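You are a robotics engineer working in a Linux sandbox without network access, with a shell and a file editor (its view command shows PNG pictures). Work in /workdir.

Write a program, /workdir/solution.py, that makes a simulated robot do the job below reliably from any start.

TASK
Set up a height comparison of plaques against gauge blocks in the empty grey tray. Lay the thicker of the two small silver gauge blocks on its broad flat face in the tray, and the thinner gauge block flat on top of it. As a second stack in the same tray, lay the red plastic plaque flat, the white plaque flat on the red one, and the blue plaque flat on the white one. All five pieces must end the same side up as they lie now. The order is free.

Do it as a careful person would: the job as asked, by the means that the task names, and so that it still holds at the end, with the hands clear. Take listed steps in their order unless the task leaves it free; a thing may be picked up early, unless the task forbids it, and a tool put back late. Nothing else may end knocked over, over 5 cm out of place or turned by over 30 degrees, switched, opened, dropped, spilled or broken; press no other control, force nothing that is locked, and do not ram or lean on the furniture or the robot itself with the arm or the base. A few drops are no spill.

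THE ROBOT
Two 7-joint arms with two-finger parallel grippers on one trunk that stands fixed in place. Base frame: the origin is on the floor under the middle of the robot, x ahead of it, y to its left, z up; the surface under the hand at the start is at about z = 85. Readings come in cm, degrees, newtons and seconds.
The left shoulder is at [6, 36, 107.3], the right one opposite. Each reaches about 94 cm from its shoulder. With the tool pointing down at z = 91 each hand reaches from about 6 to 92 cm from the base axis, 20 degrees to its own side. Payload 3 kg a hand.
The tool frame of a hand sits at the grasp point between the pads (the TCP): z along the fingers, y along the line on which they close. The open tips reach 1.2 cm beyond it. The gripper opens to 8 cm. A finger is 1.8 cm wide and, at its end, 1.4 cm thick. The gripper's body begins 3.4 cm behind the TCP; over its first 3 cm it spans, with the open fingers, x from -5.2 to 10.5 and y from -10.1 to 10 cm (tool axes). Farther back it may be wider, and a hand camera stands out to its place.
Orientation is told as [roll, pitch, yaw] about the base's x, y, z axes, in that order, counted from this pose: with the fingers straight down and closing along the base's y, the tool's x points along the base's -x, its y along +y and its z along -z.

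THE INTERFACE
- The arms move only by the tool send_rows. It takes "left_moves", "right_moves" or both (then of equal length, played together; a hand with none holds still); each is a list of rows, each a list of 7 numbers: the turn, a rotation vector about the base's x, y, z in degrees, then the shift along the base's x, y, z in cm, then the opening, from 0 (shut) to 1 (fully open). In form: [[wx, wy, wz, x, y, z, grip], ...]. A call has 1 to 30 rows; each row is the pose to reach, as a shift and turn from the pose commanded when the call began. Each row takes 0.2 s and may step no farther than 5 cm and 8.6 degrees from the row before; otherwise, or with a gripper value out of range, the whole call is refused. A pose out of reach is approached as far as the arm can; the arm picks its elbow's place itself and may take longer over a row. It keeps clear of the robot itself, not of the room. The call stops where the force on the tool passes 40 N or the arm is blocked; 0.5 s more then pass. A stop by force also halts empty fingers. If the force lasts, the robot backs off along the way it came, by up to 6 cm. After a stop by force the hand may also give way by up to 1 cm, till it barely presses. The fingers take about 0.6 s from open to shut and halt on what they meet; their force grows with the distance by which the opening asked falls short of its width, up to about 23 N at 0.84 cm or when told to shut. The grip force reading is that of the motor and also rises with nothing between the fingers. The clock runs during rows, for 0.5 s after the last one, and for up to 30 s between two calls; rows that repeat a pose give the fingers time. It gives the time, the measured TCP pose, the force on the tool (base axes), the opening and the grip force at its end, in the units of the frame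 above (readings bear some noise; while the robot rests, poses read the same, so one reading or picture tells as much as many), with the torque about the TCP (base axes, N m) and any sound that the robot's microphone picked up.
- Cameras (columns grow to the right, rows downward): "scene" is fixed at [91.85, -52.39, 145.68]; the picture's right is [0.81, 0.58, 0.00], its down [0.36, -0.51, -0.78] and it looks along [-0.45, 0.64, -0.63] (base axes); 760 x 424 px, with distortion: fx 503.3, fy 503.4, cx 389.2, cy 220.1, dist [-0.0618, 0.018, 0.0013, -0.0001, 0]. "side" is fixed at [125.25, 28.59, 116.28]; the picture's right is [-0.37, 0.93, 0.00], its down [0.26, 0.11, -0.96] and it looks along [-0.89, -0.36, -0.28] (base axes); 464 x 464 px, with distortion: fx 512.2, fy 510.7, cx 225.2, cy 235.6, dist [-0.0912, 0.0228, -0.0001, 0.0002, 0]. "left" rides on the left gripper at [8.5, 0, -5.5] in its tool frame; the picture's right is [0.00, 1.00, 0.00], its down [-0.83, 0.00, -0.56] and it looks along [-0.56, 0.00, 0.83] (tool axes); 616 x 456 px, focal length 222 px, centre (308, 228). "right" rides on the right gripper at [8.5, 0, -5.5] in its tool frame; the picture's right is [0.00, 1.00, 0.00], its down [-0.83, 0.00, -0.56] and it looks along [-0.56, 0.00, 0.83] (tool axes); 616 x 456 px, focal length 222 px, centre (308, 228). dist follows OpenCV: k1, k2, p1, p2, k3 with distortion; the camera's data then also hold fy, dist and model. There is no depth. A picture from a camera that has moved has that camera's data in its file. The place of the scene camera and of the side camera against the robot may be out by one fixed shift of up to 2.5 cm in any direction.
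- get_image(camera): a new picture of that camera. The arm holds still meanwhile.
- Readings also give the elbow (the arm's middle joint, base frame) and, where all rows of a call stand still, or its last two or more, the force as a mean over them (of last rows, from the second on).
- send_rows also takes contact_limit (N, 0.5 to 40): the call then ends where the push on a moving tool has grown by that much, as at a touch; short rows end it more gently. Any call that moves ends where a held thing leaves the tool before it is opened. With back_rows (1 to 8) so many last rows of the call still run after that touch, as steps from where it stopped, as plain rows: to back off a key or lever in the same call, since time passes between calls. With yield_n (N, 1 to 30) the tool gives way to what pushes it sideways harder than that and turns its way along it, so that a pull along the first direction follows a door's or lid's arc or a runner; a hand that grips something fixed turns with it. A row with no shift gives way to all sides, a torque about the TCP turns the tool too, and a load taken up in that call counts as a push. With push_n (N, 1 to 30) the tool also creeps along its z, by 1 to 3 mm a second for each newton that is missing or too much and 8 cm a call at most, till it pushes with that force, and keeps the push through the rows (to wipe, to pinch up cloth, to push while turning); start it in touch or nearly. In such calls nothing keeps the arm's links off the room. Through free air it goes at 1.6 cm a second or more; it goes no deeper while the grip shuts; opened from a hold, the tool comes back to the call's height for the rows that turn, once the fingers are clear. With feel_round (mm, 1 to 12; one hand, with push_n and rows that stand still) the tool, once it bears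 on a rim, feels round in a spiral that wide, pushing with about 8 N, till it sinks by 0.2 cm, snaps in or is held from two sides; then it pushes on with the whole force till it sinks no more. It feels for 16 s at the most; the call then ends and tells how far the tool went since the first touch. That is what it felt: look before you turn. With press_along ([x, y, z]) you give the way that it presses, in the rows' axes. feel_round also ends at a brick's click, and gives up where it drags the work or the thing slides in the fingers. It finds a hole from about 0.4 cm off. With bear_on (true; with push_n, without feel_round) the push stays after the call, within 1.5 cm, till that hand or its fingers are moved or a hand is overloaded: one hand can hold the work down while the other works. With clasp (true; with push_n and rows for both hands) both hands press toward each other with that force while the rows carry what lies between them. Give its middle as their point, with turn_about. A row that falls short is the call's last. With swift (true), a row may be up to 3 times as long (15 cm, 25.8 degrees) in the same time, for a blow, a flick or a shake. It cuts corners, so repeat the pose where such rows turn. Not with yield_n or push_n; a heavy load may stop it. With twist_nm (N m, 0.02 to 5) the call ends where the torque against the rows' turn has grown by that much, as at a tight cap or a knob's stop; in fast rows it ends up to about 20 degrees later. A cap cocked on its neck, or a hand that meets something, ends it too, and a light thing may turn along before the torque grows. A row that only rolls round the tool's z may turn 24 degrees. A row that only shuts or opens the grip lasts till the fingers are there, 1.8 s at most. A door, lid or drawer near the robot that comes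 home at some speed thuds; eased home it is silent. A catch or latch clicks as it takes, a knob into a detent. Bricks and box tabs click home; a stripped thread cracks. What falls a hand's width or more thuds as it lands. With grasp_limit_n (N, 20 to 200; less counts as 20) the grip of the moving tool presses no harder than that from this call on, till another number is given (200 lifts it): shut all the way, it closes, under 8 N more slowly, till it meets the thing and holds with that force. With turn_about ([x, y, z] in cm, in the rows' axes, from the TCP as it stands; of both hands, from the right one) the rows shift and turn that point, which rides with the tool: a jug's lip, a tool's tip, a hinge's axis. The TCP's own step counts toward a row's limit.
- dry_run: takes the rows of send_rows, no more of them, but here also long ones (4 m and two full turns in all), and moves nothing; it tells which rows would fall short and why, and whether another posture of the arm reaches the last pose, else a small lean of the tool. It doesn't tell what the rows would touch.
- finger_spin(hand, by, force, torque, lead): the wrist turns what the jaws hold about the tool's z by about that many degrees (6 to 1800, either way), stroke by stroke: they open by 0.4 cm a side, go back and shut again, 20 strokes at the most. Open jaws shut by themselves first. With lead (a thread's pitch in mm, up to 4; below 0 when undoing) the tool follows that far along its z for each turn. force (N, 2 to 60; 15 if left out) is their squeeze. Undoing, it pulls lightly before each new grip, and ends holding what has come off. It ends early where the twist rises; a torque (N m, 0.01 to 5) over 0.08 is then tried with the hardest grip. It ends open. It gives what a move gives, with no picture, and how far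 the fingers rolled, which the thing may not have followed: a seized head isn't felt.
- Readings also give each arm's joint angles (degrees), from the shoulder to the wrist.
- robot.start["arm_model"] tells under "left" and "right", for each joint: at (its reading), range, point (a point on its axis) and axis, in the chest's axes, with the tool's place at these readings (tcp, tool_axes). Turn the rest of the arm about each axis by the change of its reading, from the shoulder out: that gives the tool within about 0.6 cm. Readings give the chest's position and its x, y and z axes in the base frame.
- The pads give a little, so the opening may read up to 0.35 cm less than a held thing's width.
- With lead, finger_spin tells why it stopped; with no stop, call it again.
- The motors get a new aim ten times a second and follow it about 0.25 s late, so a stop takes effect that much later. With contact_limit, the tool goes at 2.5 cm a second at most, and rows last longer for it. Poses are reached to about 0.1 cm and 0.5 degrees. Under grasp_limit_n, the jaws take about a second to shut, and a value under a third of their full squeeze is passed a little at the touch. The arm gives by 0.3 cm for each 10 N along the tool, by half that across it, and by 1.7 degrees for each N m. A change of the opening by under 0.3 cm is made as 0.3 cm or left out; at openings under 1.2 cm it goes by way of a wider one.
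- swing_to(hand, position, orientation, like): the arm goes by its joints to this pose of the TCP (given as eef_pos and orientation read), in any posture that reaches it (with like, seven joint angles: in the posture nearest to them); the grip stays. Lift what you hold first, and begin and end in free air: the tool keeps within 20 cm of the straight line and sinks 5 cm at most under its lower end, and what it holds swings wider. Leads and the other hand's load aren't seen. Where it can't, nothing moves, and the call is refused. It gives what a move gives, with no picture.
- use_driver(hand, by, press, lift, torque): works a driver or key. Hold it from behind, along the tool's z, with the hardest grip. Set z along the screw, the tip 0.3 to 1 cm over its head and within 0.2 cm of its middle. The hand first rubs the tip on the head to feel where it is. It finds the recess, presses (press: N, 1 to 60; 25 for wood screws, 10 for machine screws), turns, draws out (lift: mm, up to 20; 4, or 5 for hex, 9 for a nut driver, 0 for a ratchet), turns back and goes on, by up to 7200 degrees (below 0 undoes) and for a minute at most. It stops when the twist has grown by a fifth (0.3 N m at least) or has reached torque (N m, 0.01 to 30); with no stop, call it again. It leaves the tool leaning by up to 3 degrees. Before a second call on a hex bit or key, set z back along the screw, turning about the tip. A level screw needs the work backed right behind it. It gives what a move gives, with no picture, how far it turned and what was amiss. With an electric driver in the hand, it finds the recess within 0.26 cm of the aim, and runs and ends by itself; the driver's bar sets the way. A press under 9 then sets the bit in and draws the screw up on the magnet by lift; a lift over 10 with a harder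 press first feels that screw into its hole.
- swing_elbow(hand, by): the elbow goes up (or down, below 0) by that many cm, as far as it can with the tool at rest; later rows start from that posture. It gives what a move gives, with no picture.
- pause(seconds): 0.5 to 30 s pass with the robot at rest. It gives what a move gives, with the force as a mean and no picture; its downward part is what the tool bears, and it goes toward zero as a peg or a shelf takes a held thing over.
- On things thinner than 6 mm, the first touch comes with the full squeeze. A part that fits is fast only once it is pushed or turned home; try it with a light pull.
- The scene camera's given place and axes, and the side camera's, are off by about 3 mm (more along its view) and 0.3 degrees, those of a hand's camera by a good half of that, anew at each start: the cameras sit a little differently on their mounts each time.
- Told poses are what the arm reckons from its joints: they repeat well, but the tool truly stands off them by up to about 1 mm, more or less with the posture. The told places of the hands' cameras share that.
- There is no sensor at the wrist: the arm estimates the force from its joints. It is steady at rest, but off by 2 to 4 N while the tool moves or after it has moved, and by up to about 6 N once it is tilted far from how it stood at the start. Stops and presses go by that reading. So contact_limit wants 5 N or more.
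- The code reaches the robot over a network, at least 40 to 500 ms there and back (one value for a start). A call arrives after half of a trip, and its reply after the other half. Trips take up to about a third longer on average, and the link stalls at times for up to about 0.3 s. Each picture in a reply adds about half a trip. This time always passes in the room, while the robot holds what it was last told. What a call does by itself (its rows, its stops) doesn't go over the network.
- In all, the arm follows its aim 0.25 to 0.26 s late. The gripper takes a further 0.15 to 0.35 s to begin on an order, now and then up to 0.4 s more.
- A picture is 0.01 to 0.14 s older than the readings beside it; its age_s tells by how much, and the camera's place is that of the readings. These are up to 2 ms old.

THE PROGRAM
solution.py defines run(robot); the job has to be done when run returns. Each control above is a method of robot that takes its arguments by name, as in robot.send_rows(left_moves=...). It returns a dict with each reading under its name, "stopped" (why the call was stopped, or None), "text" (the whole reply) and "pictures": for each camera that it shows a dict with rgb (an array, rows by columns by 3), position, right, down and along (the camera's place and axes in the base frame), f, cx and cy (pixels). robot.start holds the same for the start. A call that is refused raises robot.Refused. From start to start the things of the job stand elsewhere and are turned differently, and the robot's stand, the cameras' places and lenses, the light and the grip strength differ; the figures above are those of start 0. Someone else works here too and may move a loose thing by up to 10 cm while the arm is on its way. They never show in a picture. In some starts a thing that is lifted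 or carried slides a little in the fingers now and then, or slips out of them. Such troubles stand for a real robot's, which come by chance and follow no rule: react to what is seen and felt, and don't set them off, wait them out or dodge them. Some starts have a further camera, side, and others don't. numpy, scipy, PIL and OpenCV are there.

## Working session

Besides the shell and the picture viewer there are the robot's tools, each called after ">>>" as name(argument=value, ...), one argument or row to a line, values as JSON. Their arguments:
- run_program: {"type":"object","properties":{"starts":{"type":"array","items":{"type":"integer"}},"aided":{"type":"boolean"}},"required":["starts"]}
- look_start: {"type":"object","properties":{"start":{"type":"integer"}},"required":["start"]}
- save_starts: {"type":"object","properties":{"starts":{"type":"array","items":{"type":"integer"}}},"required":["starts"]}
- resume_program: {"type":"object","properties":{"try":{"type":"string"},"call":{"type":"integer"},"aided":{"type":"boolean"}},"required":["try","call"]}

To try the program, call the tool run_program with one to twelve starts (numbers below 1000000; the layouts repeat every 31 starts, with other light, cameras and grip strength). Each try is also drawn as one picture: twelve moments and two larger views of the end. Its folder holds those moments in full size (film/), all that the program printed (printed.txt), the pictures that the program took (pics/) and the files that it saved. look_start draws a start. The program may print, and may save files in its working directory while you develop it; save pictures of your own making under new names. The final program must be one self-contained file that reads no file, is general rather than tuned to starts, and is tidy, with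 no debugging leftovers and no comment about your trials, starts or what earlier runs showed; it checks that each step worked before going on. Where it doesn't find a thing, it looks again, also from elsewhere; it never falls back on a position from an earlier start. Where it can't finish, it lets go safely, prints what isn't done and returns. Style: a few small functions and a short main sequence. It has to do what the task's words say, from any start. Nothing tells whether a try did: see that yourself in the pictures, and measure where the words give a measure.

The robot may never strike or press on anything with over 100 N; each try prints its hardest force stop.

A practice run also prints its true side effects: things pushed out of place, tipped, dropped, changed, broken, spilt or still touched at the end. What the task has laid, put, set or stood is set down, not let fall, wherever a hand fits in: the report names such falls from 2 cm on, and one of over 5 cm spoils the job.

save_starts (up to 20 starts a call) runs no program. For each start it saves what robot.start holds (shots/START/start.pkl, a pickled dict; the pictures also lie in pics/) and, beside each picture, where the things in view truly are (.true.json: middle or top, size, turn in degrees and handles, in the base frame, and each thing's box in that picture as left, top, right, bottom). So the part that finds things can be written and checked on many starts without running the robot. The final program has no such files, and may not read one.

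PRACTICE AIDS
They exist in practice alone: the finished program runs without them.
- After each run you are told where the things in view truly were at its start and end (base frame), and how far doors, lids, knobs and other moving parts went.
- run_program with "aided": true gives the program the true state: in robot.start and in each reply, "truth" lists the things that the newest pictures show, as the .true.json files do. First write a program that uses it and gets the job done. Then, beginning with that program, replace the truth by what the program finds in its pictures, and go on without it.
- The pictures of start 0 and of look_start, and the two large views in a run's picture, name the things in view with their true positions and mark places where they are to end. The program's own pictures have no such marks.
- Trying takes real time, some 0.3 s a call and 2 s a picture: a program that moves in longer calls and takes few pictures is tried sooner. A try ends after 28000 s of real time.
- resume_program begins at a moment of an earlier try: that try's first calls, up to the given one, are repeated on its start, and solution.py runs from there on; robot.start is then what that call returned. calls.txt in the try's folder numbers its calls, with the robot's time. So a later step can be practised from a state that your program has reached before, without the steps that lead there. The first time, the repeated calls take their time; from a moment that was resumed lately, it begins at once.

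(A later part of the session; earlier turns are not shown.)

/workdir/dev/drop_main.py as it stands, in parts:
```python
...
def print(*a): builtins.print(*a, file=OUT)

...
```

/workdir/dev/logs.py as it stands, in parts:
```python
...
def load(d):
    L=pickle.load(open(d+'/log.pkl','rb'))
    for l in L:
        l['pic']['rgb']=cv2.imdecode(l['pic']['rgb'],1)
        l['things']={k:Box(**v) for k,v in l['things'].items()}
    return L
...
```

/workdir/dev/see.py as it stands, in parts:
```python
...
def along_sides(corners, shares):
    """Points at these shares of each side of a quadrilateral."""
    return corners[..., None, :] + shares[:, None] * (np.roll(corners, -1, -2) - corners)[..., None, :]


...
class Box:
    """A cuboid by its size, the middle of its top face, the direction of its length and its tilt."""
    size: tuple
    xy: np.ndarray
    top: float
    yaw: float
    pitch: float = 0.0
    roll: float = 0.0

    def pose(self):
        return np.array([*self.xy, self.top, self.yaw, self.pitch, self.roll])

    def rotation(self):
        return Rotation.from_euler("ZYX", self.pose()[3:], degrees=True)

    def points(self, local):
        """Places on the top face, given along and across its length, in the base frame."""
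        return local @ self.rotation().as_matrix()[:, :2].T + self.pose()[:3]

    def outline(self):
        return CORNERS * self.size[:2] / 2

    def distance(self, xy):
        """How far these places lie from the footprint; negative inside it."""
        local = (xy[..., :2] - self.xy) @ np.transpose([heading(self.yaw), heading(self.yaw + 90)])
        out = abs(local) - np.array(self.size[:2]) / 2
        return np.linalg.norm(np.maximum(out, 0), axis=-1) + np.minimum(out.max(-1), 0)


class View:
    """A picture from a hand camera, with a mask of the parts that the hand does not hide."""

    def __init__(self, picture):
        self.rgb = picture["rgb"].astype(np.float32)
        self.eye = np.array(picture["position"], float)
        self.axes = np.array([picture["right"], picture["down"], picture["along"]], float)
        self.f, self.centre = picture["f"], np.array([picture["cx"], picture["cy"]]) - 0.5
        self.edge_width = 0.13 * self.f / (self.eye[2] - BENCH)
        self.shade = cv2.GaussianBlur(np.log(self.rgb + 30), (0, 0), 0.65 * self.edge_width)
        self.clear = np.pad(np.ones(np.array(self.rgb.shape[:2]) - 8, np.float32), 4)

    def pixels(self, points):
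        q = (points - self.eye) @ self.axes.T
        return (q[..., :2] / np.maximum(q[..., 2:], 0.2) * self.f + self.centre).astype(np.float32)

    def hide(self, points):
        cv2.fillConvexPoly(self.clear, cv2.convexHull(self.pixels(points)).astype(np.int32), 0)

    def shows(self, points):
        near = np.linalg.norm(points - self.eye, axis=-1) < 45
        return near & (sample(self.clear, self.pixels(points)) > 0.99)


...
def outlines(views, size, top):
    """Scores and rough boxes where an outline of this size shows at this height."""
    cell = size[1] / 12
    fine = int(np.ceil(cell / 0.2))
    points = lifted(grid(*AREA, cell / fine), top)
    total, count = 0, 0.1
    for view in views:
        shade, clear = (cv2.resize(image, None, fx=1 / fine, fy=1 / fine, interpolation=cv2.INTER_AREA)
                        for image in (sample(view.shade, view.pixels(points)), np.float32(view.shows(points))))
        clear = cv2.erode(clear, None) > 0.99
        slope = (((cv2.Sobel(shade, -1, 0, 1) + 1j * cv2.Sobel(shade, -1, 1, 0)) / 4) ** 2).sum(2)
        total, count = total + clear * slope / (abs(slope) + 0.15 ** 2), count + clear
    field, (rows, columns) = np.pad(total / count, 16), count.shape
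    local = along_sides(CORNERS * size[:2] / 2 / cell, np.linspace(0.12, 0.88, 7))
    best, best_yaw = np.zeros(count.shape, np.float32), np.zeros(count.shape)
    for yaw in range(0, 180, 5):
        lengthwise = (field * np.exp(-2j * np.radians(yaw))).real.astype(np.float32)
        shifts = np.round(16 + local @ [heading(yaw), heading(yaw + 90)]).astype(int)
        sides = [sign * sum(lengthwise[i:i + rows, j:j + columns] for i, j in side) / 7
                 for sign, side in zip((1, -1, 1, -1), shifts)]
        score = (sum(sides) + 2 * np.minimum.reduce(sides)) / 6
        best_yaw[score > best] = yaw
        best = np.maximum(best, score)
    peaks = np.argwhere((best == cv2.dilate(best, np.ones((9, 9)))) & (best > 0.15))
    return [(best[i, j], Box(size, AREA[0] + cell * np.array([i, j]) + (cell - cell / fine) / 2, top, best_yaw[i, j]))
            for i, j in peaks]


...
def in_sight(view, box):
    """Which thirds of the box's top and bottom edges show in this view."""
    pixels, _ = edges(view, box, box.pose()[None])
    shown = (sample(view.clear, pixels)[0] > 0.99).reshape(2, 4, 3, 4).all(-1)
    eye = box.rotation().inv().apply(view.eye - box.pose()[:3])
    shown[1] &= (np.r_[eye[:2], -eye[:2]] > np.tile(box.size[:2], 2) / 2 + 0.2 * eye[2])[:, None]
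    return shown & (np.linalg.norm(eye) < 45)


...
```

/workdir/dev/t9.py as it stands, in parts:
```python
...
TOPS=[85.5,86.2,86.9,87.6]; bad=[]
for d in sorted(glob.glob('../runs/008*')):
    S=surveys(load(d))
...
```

View /tmp/m.png

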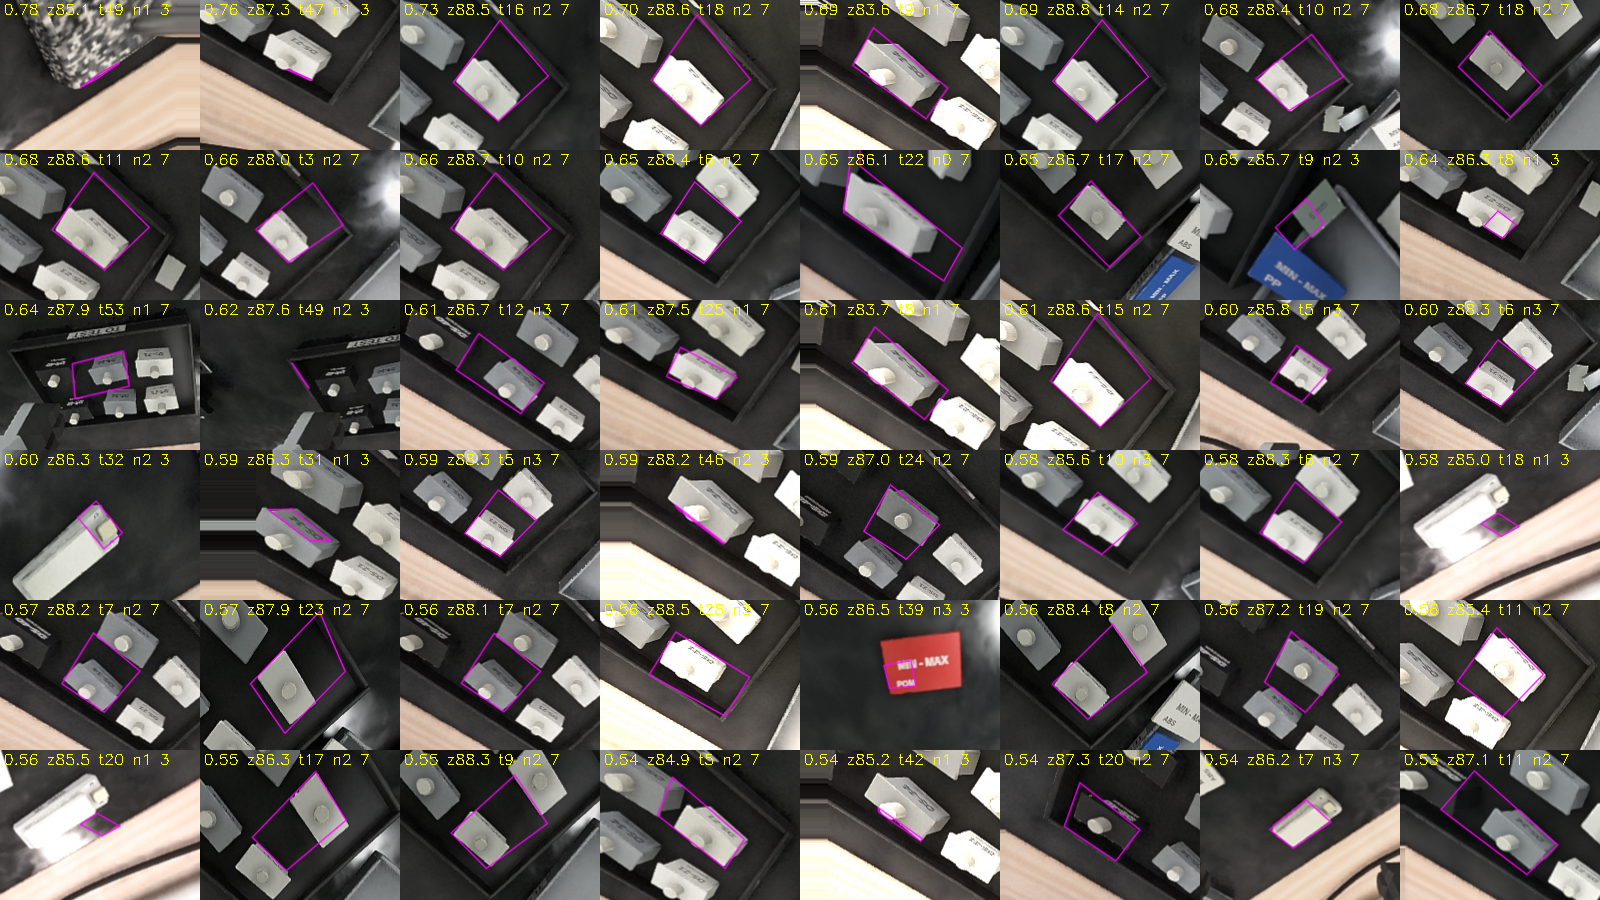

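```bash
cd /workdir/dev && cat > prog.py <<'EOF'
"""Stack the plaques and the gauge blocks in the grey tray, using the hand cameras and touch.

Lengths are in cm and angles in degrees, in the base frame unless said otherwise.
"""
from dataclasses import dataclass, replace
from itertools import product

import cv2
import numpy as np
from scipy.spatial.transform import Rotation

BENCH = 85.0
FLOOR = BENCH + 0.4                 # the tray's floor
PLAQUE = (7.0, 4.5, 0.5)
SIZES = {"tray": (22.0, 16.0, 2.2), "red": PLAQUE, "white": PLAQUE, "blue": PLAQUE,
         "thick": (3.5, 2.0, 1.0), "thin": (3.5, 2.0, 0.5)}
BASES = {"red": "tray", "white": "red", "blue": "white", "thick": "tray", "thin": "thick"}
UPPERS = {base: name for name, base in BASES.items() if base != "tray"}

TIP = 1.27                          # from the TCP to the fingertips
CARRY = BENCH + 4.5 + TIP           # clears the trays and the switches
AREA = np.array([[33.0, -45.0], [98.0, 42.0]])
MIDDLE = np.array([56.0, 2.0])      # within easy reach of both arms
TOUR = np.array([[71, 19, 18, -45], [68, 4, 18, 45], [55, 22, 18, 10], [46, 11, 18, 0]])  # x, outward, height, yaw
CORNERS = np.array([[1, -1], [1, 1], [-1, 1], [-1, -1]])
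RANDOM = np.random.default_rng(0)


# Geometry

def heading(yaw):
    return np.array([np.cos(np.radians(yaw)), np.sin(np.radians(yaw))])


def axes(yaw):
    return np.array([heading(yaw), heading(yaw + 90)])


def wrap(angle, period=180):
    return (angle + period / 2) % period - period / 2


def apart(first, second):
    return np.linalg.norm(first.xy - second.xy)


def lifted(xy, z):
    return np.concatenate([xy, np.broadcast_to(z, xy.shape[:-1])[..., None]], -1)


def grid(low, high, step):
    return np.moveaxis(np.mgrid[low[0]:high[0]:step, low[1]:high[1]:step], 0, -1)


def along_sides(corners, shares):
    """Points at these shares of each side of a quadrilateral."""
    return corners[..., None, :] + shares[:, None] * (np.roll(corners, -1, -2) - corners)[..., None, :]


@dataclass
class Box:
    """A cuboid by its size, the middle of its top face, the direction of its length and its tilt."""
    size: tuple
    xy: np.ndarray
    top: float
    yaw: float
    pitch: float = 0.0
    roll: float = 0.0

    def pose(self):
        return np.array([*self.xy, self.top, self.yaw, self.pitch, self.roll])

    def rotation(self):
        return Rotation.from_euler("ZYX", self.pose()[3:], degrees=True)

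    def tilt(self):
        return np.hypot(self.pitch, self.roll)

    def flat(self):
        return self.tilt() < 11

    def border(self):
        return self.xy + along_sides(CORNERS * self.size[:2] / 2, np.arange(0, 1, 0.25)) @ axes(self.yaw)

    def distance(self, places):
        """How far these places lie from the footprint; negative inside it."""
        out = abs((places[..., :2] - self.xy) @ axes(self.yaw).T) - np.array(self.size[:2]) / 2
        return np.linalg.norm(np.maximum(out, 0), axis=-1) + np.minimum(out.max(-1), 0)


# Seeing

class View:
    """A picture from a hand camera, with a mask of the parts that the hand does not hide."""

    def __init__(self, picture, hand_parts):
        self.rgb = picture["rgb"].astype(np.float32)
        self.eye = np.array(picture["position"], float)
        self.axes = np.array([picture["right"], picture["down"], picture["along"]], float)
        self.f, self.centre = picture["f"], np.array([picture["cx"], picture["cy"]]) - 0.5
        self.edge_width = 0.13 * self.f / (self.eye[2] - BENCH)
        self.shade = cv2.GaussianBlur(np.log(self.rgb + 30), (0, 0), 0.65 * self.edge_width)
        self.clear = np.pad(np.ones(np.array(self.rgb.shape[:2]) - 8, np.float32), 4)
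        for part in hand_parts:
            cv2.fillConvexPoly(self.clear, cv2.convexHull(self.pixels(part)).astype(np.int32), 0)

    def pixels(self, points):
        seen = (points - self.eye) @ self.axes.T
        return (seen[..., :2] / np.maximum(seen[..., 2:], 0.2) * self.f + self.centre).astype(np.float32)

    def shows(self, points):
        return (np.linalg.norm(points - self.eye, axis=-1) < 45) & (sample(self.clear, self.pixels(points)) > 0.99)

    def colours(self, points):
        return np.where(self.shows(points)[..., None], sample(self.rgb, self.pixels(points)), np.nan)


def sample(image, pixels):
    rows = pixels.reshape(len(pixels), -1, 2).astype(np.float32)
    return cv2.remap(image, rows, None, cv2.INTER_LINEAR).reshape(pixels.shape[:-1] + image.shape[2:])


def edge_field(views, top, cell):
    """The edges on the plane z = top, averaged over the views: complex numbers at twice their normal's angle."""
    fine = int(np.ceil(cell / 0.2))
    points = lifted(grid(*AREA, cell / fine) - (cell - cell / fine) / 2, top)
    total, count = 0, 0.1
    for view in views:
        shade, clear = (cv2.resize(image, None, fx=1 / fine, fy=1 / fine, interpolation=cv2.INTER_AREA)
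                        for image in (sample(view.shade, view.pixels(points)), np.float32(view.shows(points))))
        clear = cv2.erode(clear, None) > 0.99
        slope = (((cv2.Sobel(shade, -1, 0, 1) + 1j * cv2.Sobel(shade, -1, 1, 0)) / 4) ** 2).sum(2)
        total, count = total + clear * slope / (abs(slope) + 0.15 ** 2), count + clear
    return total / count


def outlines(views, size, top):
    """Scores and rough boxes where an outline of this size shows at this height."""
    cell = size[1] / 12
    field = edge_field(views, top, cell)
    rows, columns = field.shape
    local = along_sides(CORNERS * size[:2] / 2 / cell, np.linspace(0.12, 0.88, 7))
    best, best_yaw = np.zeros(field.shape, np.float32), np.zeros(field.shape)
    for yaw in range(0, 180, 5):
        lengthwise = np.pad((field * np.exp(-2j * np.radians(yaw))).real.astype(np.float32), 16)
        sides = [sign * sum(lengthwise[i:i + rows, j:j + columns] for i, j in side) / len(side)
                 for sign, side in zip((1, -1, 1, -1), np.round(16 + local @ axes(yaw)).astype(int))]
        score = (sum(sides) + 2 * np.minimum.reduce(sides)) / 6
        best_yaw[score > best] = yaw
        best = np.maximum(best, score)
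    peaks = np.argwhere((best == cv2.dilate(best, np.ones((9, 9)))) & (best > 0.17))
    return [(best[i, j], Box(size, AREA[0] + cell * np.array([i, j]), top, best_yaw[i, j])) for i, j in peaks]


def edges(view, box, poses):
    """Pixels along the box's edges at these poses, and a short step across each: [pose, top or bottom, side, place]."""
    local = np.stack([lifted(CORNERS * box.size[:2] / 2, z) for z in (0, -box.size[2])])
    turns = Rotation.from_euler("ZYX", poses[:, 3:], degrees=True).as_matrix()
    corners = view.pixels(local @ turns.transpose(0, 2, 1)[:, None] + poses[:, None, None, :3])
    pixels = along_sides(corners, np.linspace(0.08, 0.92, 12, dtype=np.float32))
    normals = (pixels[..., -1:, ::-1] - pixels[..., :1, ::-1]) * np.float32([1, -1])
    return pixels, view.edge_width * normals / (np.linalg.norm(normals, axis=-1, keepdims=True) + 1e-6)


def in_sight(view, box):
    """Which thirds of the box's top and bottom edges show in this view."""
    pixels, _ = edges(view, box, box.pose()[None])
    shown = (sample(view.clear, pixels) > 0.99).reshape(2, 4, 3, 4).all(-1)
    eye = box.rotation().inv().apply(view.eye - box.pose()[:3])
    shown[1] &= (np.r_[eye[:2], -eye[:2]] > np.tile(box.size[:2], 2) / 2 + 0.2 * eye[2])[:, None]
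    return shown & (np.linalg.norm(eye) < 45)


def contrast(view, pixels, steps):
    """The change of shade over these steps, for each third of an edge."""
    change = sample(view.shade, pixels + steps) - sample(view.shade, pixels - steps)
    return np.linalg.norm(change.reshape(-1, 2, 4, 3, 4, 3).mean(4), axis=-1)


def fit(views, box, free=False):
    """The box shifted and turned onto the edges in the views; a free one may also rise and tilt."""
    spread = np.array([0.35, 0.35, 0.5 * free, 25 / box.size[0] + 4 * free, 12 * free, 12 * free])
    poses = box.pose() + spread * RANDOM.normal(size=(300, 6))
    seen = [(view, shown) for view in views if (shown := in_sight(view, box)).any()]
    for width in np.geomspace(2.0, 1.0, 10):
        score = np.zeros(len(poses))
        for view, shown in seen:
            pixels, steps = edges(view, box, poses)
            score += (np.log1p(contrast(view, pixels, width * steps) / 0.1) * shown).sum((1, 2, 3))
        best = poses[np.argsort(-score)[:25]]
        pose = best.mean(0)
        poses = pose + RANDOM.normal(size=(200, 25)) @ (best - pose) / 4
    return Box(box.size, pose[:2], *pose[2:])


def support(views, box):
    """How well sharp edges run along all sides of the box, from 0 to 1."""
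    found, count = np.zeros(4), np.zeros(4)
    for view in views:
        (pixels, steps), shown = edges(view, box, box.pose()[None]), in_sight(view, box)
        across, along = contrast(view, pixels, steps), contrast(view, pixels, steps[..., ::-1] * [1, -1])
        beside = np.minimum(*(contrast(view, pixels + way * steps, steps) for way in (-2.5, 2.5)))
        sharp = across ** 2 / (across ** 2 + 4 * along ** 2 + 4 * beside ** 2 + 0.05 ** 2)
        found += (sharp[0] * shown).max(0).sum(1)
        count += shown.any(0).sum(1)
    sides = found / np.maximum(count, 1)
    return (sides.mean() + sides.min()) / 2


def looks_like(name, views, box):
    """Whether the box's top face is plain, lighter than the bench and of this thing's colour."""
    local = grid((-0.3, -0.3), (0.31, 0.31), 0.15).reshape(-1, 2) * box.size[:2]
    points = box.rotation().apply(lifted(local, 0)) + box.pose()[:3]
    seen = [colours for view in views if not np.isnan(colours := view.colours(points)).any()]
    if not seen:
        return False
    face = np.median(seen, 0)
    red, _, blue = np.median(face, 0)
    hue = "red" if red > 1.5 * blue else "blue" if blue > 1.5 * red else None
    return hue == (name if name in ("red", "blue") else None) and np.percentile(face.max(1), 25) > 70


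class Scene:
    """Where the things are believed to be, and what else stands on the bench."""

    def __init__(self):
        self.things, self.clutter, self.missing = {}, np.zeros((0, 2)), list(SIZES)

    def update(self, views):
        """Find everything anew, from the top of each stack down; a covered piece keeps its place."""
        known, self.missing = set(self.things), []
        rough = outlines(views, SIZES["tray"], BENCH + SIZES["tray"][2])
        for size, top in product((PLAQUE, SIZES["thin"]), BENCH + np.arange(0.5, 3.0, 0.7)):
            rough += outlines(views, size, top)
        for name in ("tray", *reversed(BASES)):
            upper = self.things.get(UPPERS.get(name))
            if upper and name in self.things and upper.distance(self.things[name].xy) < 0:
                continue
            if box := self.find(name, views, rough):
                self.things[name] = box
            elif upper and self.inset(upper) > 0 and upper.flat() and upper.top > level(UPPERS[name]) - 0.5:
                self.things[name] = replace(upper, size=SIZES[name], top=upper.top - upper.size[2])
            else:
                self.missing.append(name)
        if {"thick", "thin"} <= set(self.things) - known:
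            for name, box in zip(("thin", "thick"), sorted((self.things["thin"], self.things["thick"]), key=lambda b: b.top)):
                self.things[name] = replace(box, size=SIZES[name])
        places = lifted(grid(*AREA, 0.5), BENCH + 1)
        darkest = np.fmin.reduce([view.colours(places).mean(-1) for view in views])
        unexplained = np.all([box.distance(places) > 1.0 for box in self.things.values()], 0)
        self.clutter = places[(darkest > 2.5 * np.nanmedian(darkest)) & unexplained][:, :2]

    def find(self, name, views, rough):
        """The box that best fits this thing's outline, colour and last known place, or None."""
        size, seeds = SIZES[name], []
        rough = sorted(((score - self.doubt(name, box), box) for score, box in rough if box.size[0] == size[0]),
                       key=lambda pair: -pair[0])
        for _, box in rough[:80]:
            if len(seeds) < 5 and all(apart(box, seed) > 1 for seed in seeds) and looks_like(name, views, box):
                seeds.append(box)
        seeds += [self.things[name]] if name in self.things else []
        boxes = [fit(views, replace(seed, size=size), free=name != "tray") for seed in seeds]
        scored = [(support(views, box) - self.doubt(name, box), box) for box in boxes if looks_like(name, views, box)]
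        score, box = max(scored, key=lambda pair: pair[0], default=(0, None))
        return box if score > 0.4 else None

    def doubt(self, name, box):
        """What speaks against this box being the named thing: distance, tilt, or the other block lying there."""
        doubt = 0.003 * box.tilt() + (0.015 * min(apart(box, self.things[name]), 15) if name in self.things else 0)
        other = self.things.get({"thick": "thin", "thin": "thick"}.get(name))
        if other and apart(box, other) < 1.2:
            stacked = name == "thin" and self.inset(other) > 0
            doubt += 0.6 * max(0, other.top + 0.45 - box.top) if stacked else 1
        return doubt

    def inset(self, box):
        """How far inside the tray's outer edge the whole box lies."""
        return -self.things["tray"].distance(box.border()).max() if "tray" in self.things else -np.inf

    def gap(self, name, places):
        """The least distance from these places to the clutter and to the pieces outside the named one's stack."""
        others = [box for other, box in self.things.items() if other not in ("tray", *stack(name))]
        clutter = np.linalg.norm(self.clutter - places.reshape(-1, 1, 2), axis=-1).min(initial=9)
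        return min(clutter, *(box.distance(places).min() for box in others))

    def room(self, name, places):
        """The same, and to the tray's walls."""
        return min(self.gap(name, places), abs(self.things["tray"].distance(places) + 0.2).min() - 0.5)

    def in_place(self, name):
        piece, base = self.things[name], self.things[BASES[name]]
        if not piece.flat() or abs(piece.top - level(name)) > 0.8:
            return False
        if BASES[name] == "tray":
            return self.inset(piece) > 1.5 and self.gap(name, piece.border()) > 0.7
        return self.in_place(BASES[name]) and apart(piece, base) < 0.7 and abs(wrap(piece.yaw - base.yaw)) < 10


def stack(name):
    """The piece and those that belong under it."""
    return [] if name == "tray" else [name, *stack(BASES[name])]


def level(name):
    """The height of the piece's top face in the finished stack."""
    return FLOOR + sum(SIZES[member][2] for member in stack(name))
EOF
cat > rec.py <<'EOF'
import pickle,glob,json,time,sys
from prog import *
import prog
np.set_printoptions(precision=2,suppress=True,linewidth=200)
def parts(width):
    finger = np.array([[x, width / 2 + y, z] for x in (-1.3, 1.3) for y, z in ((-0.3, 1.6), (1.8, 1.6), (3.1, -2.4), (3.1, -4.0), (-0.3, -4.0))])
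    return finger, finger * [1, -1, 1], np.array(list(product((-3, 3), (-11, 11), (-3.6, -7))))
def load(d):
    L=pickle.load(open(d+'/log.pkl','rb'))
    for l in L:
        l['pic']['rgb']=cv2.imdecode(l['pic']['rgb'],1)
        l['things']={k:Box(SIZES[k],v['xy'],v['top'],v['yaw']) for k,v in l['things'].items()}
        l['tilt']={k:0 for k in l['things']}
        for k,t in l.get('raw',{}).items():
            l['tilt'][k]=min(t['tilt'],180-t['tilt']); l['things'][k].top=t['centre'][2]+SIZES[k][2]/2+(0.05 if SIZES[k][2]<1 and not t['tilt'] else 0)
    return L
def mkview(l):
    R=Rotation.from_euler('xyz',l['ori'],degrees=True).as_matrix()@np.diag([-1,1,-1])
    return View(l['pic'],[p@R.T+l['tcp'] for p in parts(l['width'])])
def surveys(L):
    out={}
    for l in L:
        if l['tag']=='survey': out.setdefault(l['count'],[]).append(l)
    return list(out.values())
def tile(ims,cols,out='/tmp/m.png'):
    while len(ims)%cols: ims.append(ims[0]*0)
    cv2.imwrite(out,np.vstack([np.hstack(ims[i:i+cols]) for i in range(0,len(ims),cols)])[...,::-1])
def label(im,t):
    im=np.ascontiguousarray(im); cv2.putText(im,t,(3,14),0,.5,(255,255,0),1); return im
EOF
cat > t10.py <<'EOF'
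from rec import *
rng=np.random.default_rng(1)
for d in sorted(glob.glob('../runs/008*'))[int(sys.argv[1])::2]:
    L=load(d); S=surveys(L); sc=Scene()
    for s in S:
        near=[l for l in L if l['tag']=='near' and l['count']==s[0]['count']-1]
        T=s[-1]['things']
        if near:
            n=near[-1]['name']; sc.things[n]=replace(sc.things[n],xy=T[n].xy+rng.normal(size=2)*1.2,top=86.5,yaw=T[n].yaw+rng.normal()*10)
        V=[mkview(l) for l in s]; t0=time.time(); sc.update(V)
        o=[]
        for n,t in T.items():
            b=sc.things.get(n)
            if n in sc.missing: o.append(f'{n} MISSING'); continue
            e=apart(b,t); bad=e>.45 or abs(b.top-t.top)>.45 or abs(b.tilt()-s[-1]['tilt'][n])>8 or abs(wrap(b.yaw-t.yaw))>5
            o.append('%s%s %.2f'%('!!' if bad else '',n,support(V,b))+(' e%.1f dz%.1f t%.0f/%d a%.0f'%(e,b.top-t.top,b.tilt(),s[-1]['tilt'][n],wrap(b.yaw-t.yaw)) if bad else ''))
        print(d[-2:],s[0]['count'],'%.1fs'%(time.time()-t0),len(sc.clutter),'; '.join(o),flush=True)
EOF
(python t10.py 0 > /tmp/a0 2>&1 & python t10.py 1 > /tmp/a1 2>&1; wait); cat /tmp/a0 /tmp/a1
```

```text
17 1 4.4s 3114 thick 0.79; tray 0.74; thin 0.91; red 0.90; white 0.94; blue 0.82
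17 2 4.7s 3217 thick 0.80; tray 0.77; thin 0.90; red 0.69; white 0.95; blue 0.82
17 3 4.6s 3112 thick 0.67; tray 0.73; thin 0.92; red 0.67; white 0.91; blue 0.88
17 4 5.0s 3084 thick 0.75; tray 0.75; thin 0.92; red 0.65; white 0.95; blue 0.87
17 5 4.5s 3201 thick 0.68; tray 0.72; thin 0.91; red 0.71; white 0.63; blue 0.86
17 6 3.8s 3160 thick 0.74; tray 0.74; !!thin 0.77 e4.8 dz-0.3 t3/36 a-84; red 0.69; white 0.62; blue 0.87
22 1 3.5s 1938 thick 0.91; tray 0.83; thin 0.88; red 0.95; white 0.98; blue 0.90
22 2 4.7s 1932 thick 0.91; tray 0.80; thin 0.91; red 0.65; white 0.98; blue 0.89
22 3 4.6s 2025 thick 0.93; tray 0.73; thin 0.95; red 0.67; white 0.98; blue 0.89
22 4 4.6s 2122 thick 0.88; tray 0.70; thin 0.94; red 0.67; white 0.98; blue 0.89
22 5 5.2s 1879 thick 0.87; tray 0.71; thin 0.92; red 0.69; white 0.96; blue 0.86
22 6 4.6s 2074 thick 0.88; tray 0.73; thin 0.79; red 0.66; white 0.95; blue 0.85
24 1 4.1s 4111 thick 0.92; tray 0.78; thin 0.96; red 0.93; white 0.90; blue 0.94
24 2 5.2s 4132 thick 0.93; tray 0.66; thin 0.95; red 0.89; white 0.94; blue 0.95
24 3 4.7s 4186 thick 0.92; tray 0.66; thin 0.95; red 0.90; white 0.92; blue 0.85
24 4 4.4s 4170 thick 0.72; tray 0.64; thin 0.95; red 0.89; white 0.92; blue 0.85
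24 5 4.9s 4164 thick 0.73; tray 0.65; thin 0.95; red 0.90; white 0.97; blue 0.85
24 6 4.5s 4125 thick 0.72; tray 0.55; !!thin 0.93 e0.0 dz0.1 t9/0 a1; red 0.89; white 0.98; blue 0.83
18 1 4.2s 4071 thick 0.79; tray 0.81; thin 0.92; red 0.95; white 0.78; blue 0.89
18 2 5.0s 4055 thick 0.83; tray 0.80; thin 0.93; red 0.92; white 0.79; blue 0.91
18 3 5.2s 4065 thick 0.84; tray 0.82; thin 0.95; red 0.90; white 0.78; blue 0.88
18 4 5.4s 4085 thick 0.67; tray 0.81; thin 0.93; red 0.90; white 0.78; blue 0.88
18 5 5.1s 4076 thick 0.69; tray 0.65; thin 0.94; red 0.89; white 0.91; blue 0.89
18 6 5.4s 4062 thick 0.70; tray 0.65; thin 0.71; red 0.85; white 0.91; blue 0.88
23 1 3.6s 2918 !!thick 0.89 e43.2 dz2.3 t42/0 a-46; tray 0.81; !!thin 0.90 e14.6 dz0.5 t2/0 a60; red 0.91; white 0.78; blue 0.94
23 2 4.5s 2986 !!thick 0.98 e42.9 dz2.7 t43/0 a-52; tray 0.77; !!thin 0.92 e14.6 dz0.5 t3/0 a60; red 0.87; white 0.80; blue 0.95
23 3 4.7s 2934 !!thick 0.98 e43.8 dz2.6 t43/0 a-58; tray 0.70; !!thin 0.91 e14.6 dz0.5 t3/0 a60; red 0.86; white 0.79; blue 0.84
23 4 4.8s 2858 !!thick 0.83 e43.5 dz1.7 t42/0 a-77; tray 0.70; !!thin 0.76 e27.3 dz0.6 t1/0 a-9; red 0.86; white 0.80; blue 0.84
23 5 4.8s 2918 !!thick 0.98 e43.6 dz2.3 t43/0 a-77; tray 0.74; !!thin 0.82 e27.2 dz0.6 t2/0 a-11; red 0.90; !!white 0.94 e34.4 dz2.1 t1/0 a-86; blue 0.85
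23 6 5.1s 2950 !!thick 0.93 e51.5 dz1.3 t42/0 a-14; tray 0.72; !!thin 0.61 e2.4 dz0.0 t2/17 a54; red 0.90; white 0.95; blue 0.89
25 1 4.0s 3194 thick 0.84; tray 0.91; thin 0.96; red 0.94; white 0.86; blue 0.84
25 2 4.7s 3247 thick 0.83; tray 0.91; thin 0.95; red 0.94; white 0.88; blue 0.84
25 3 4.6s 3243 thick 0.86; tray 0.86; thin 0.94; red 0.93; white 0.88; blue 0.82
25 4 4.8s 3293 !!thick 0.74 e0.1 dz-0.1 t14/0 a1; tray 0.87; thin 0.94; red 0.94; white 0.86; blue 0.82
25 5 4.3s 3264 thick MISSING; tray 0.86; thin 0.95; red 0.95; white 0.93; blue 0.84
25 6 4.0s 3205 !!thick 0.49 e0.3 dz-1.0 t27/0 a-5; tray 0.88; thin 0.58; red 0.96; white 0.95; blue 0.82
```

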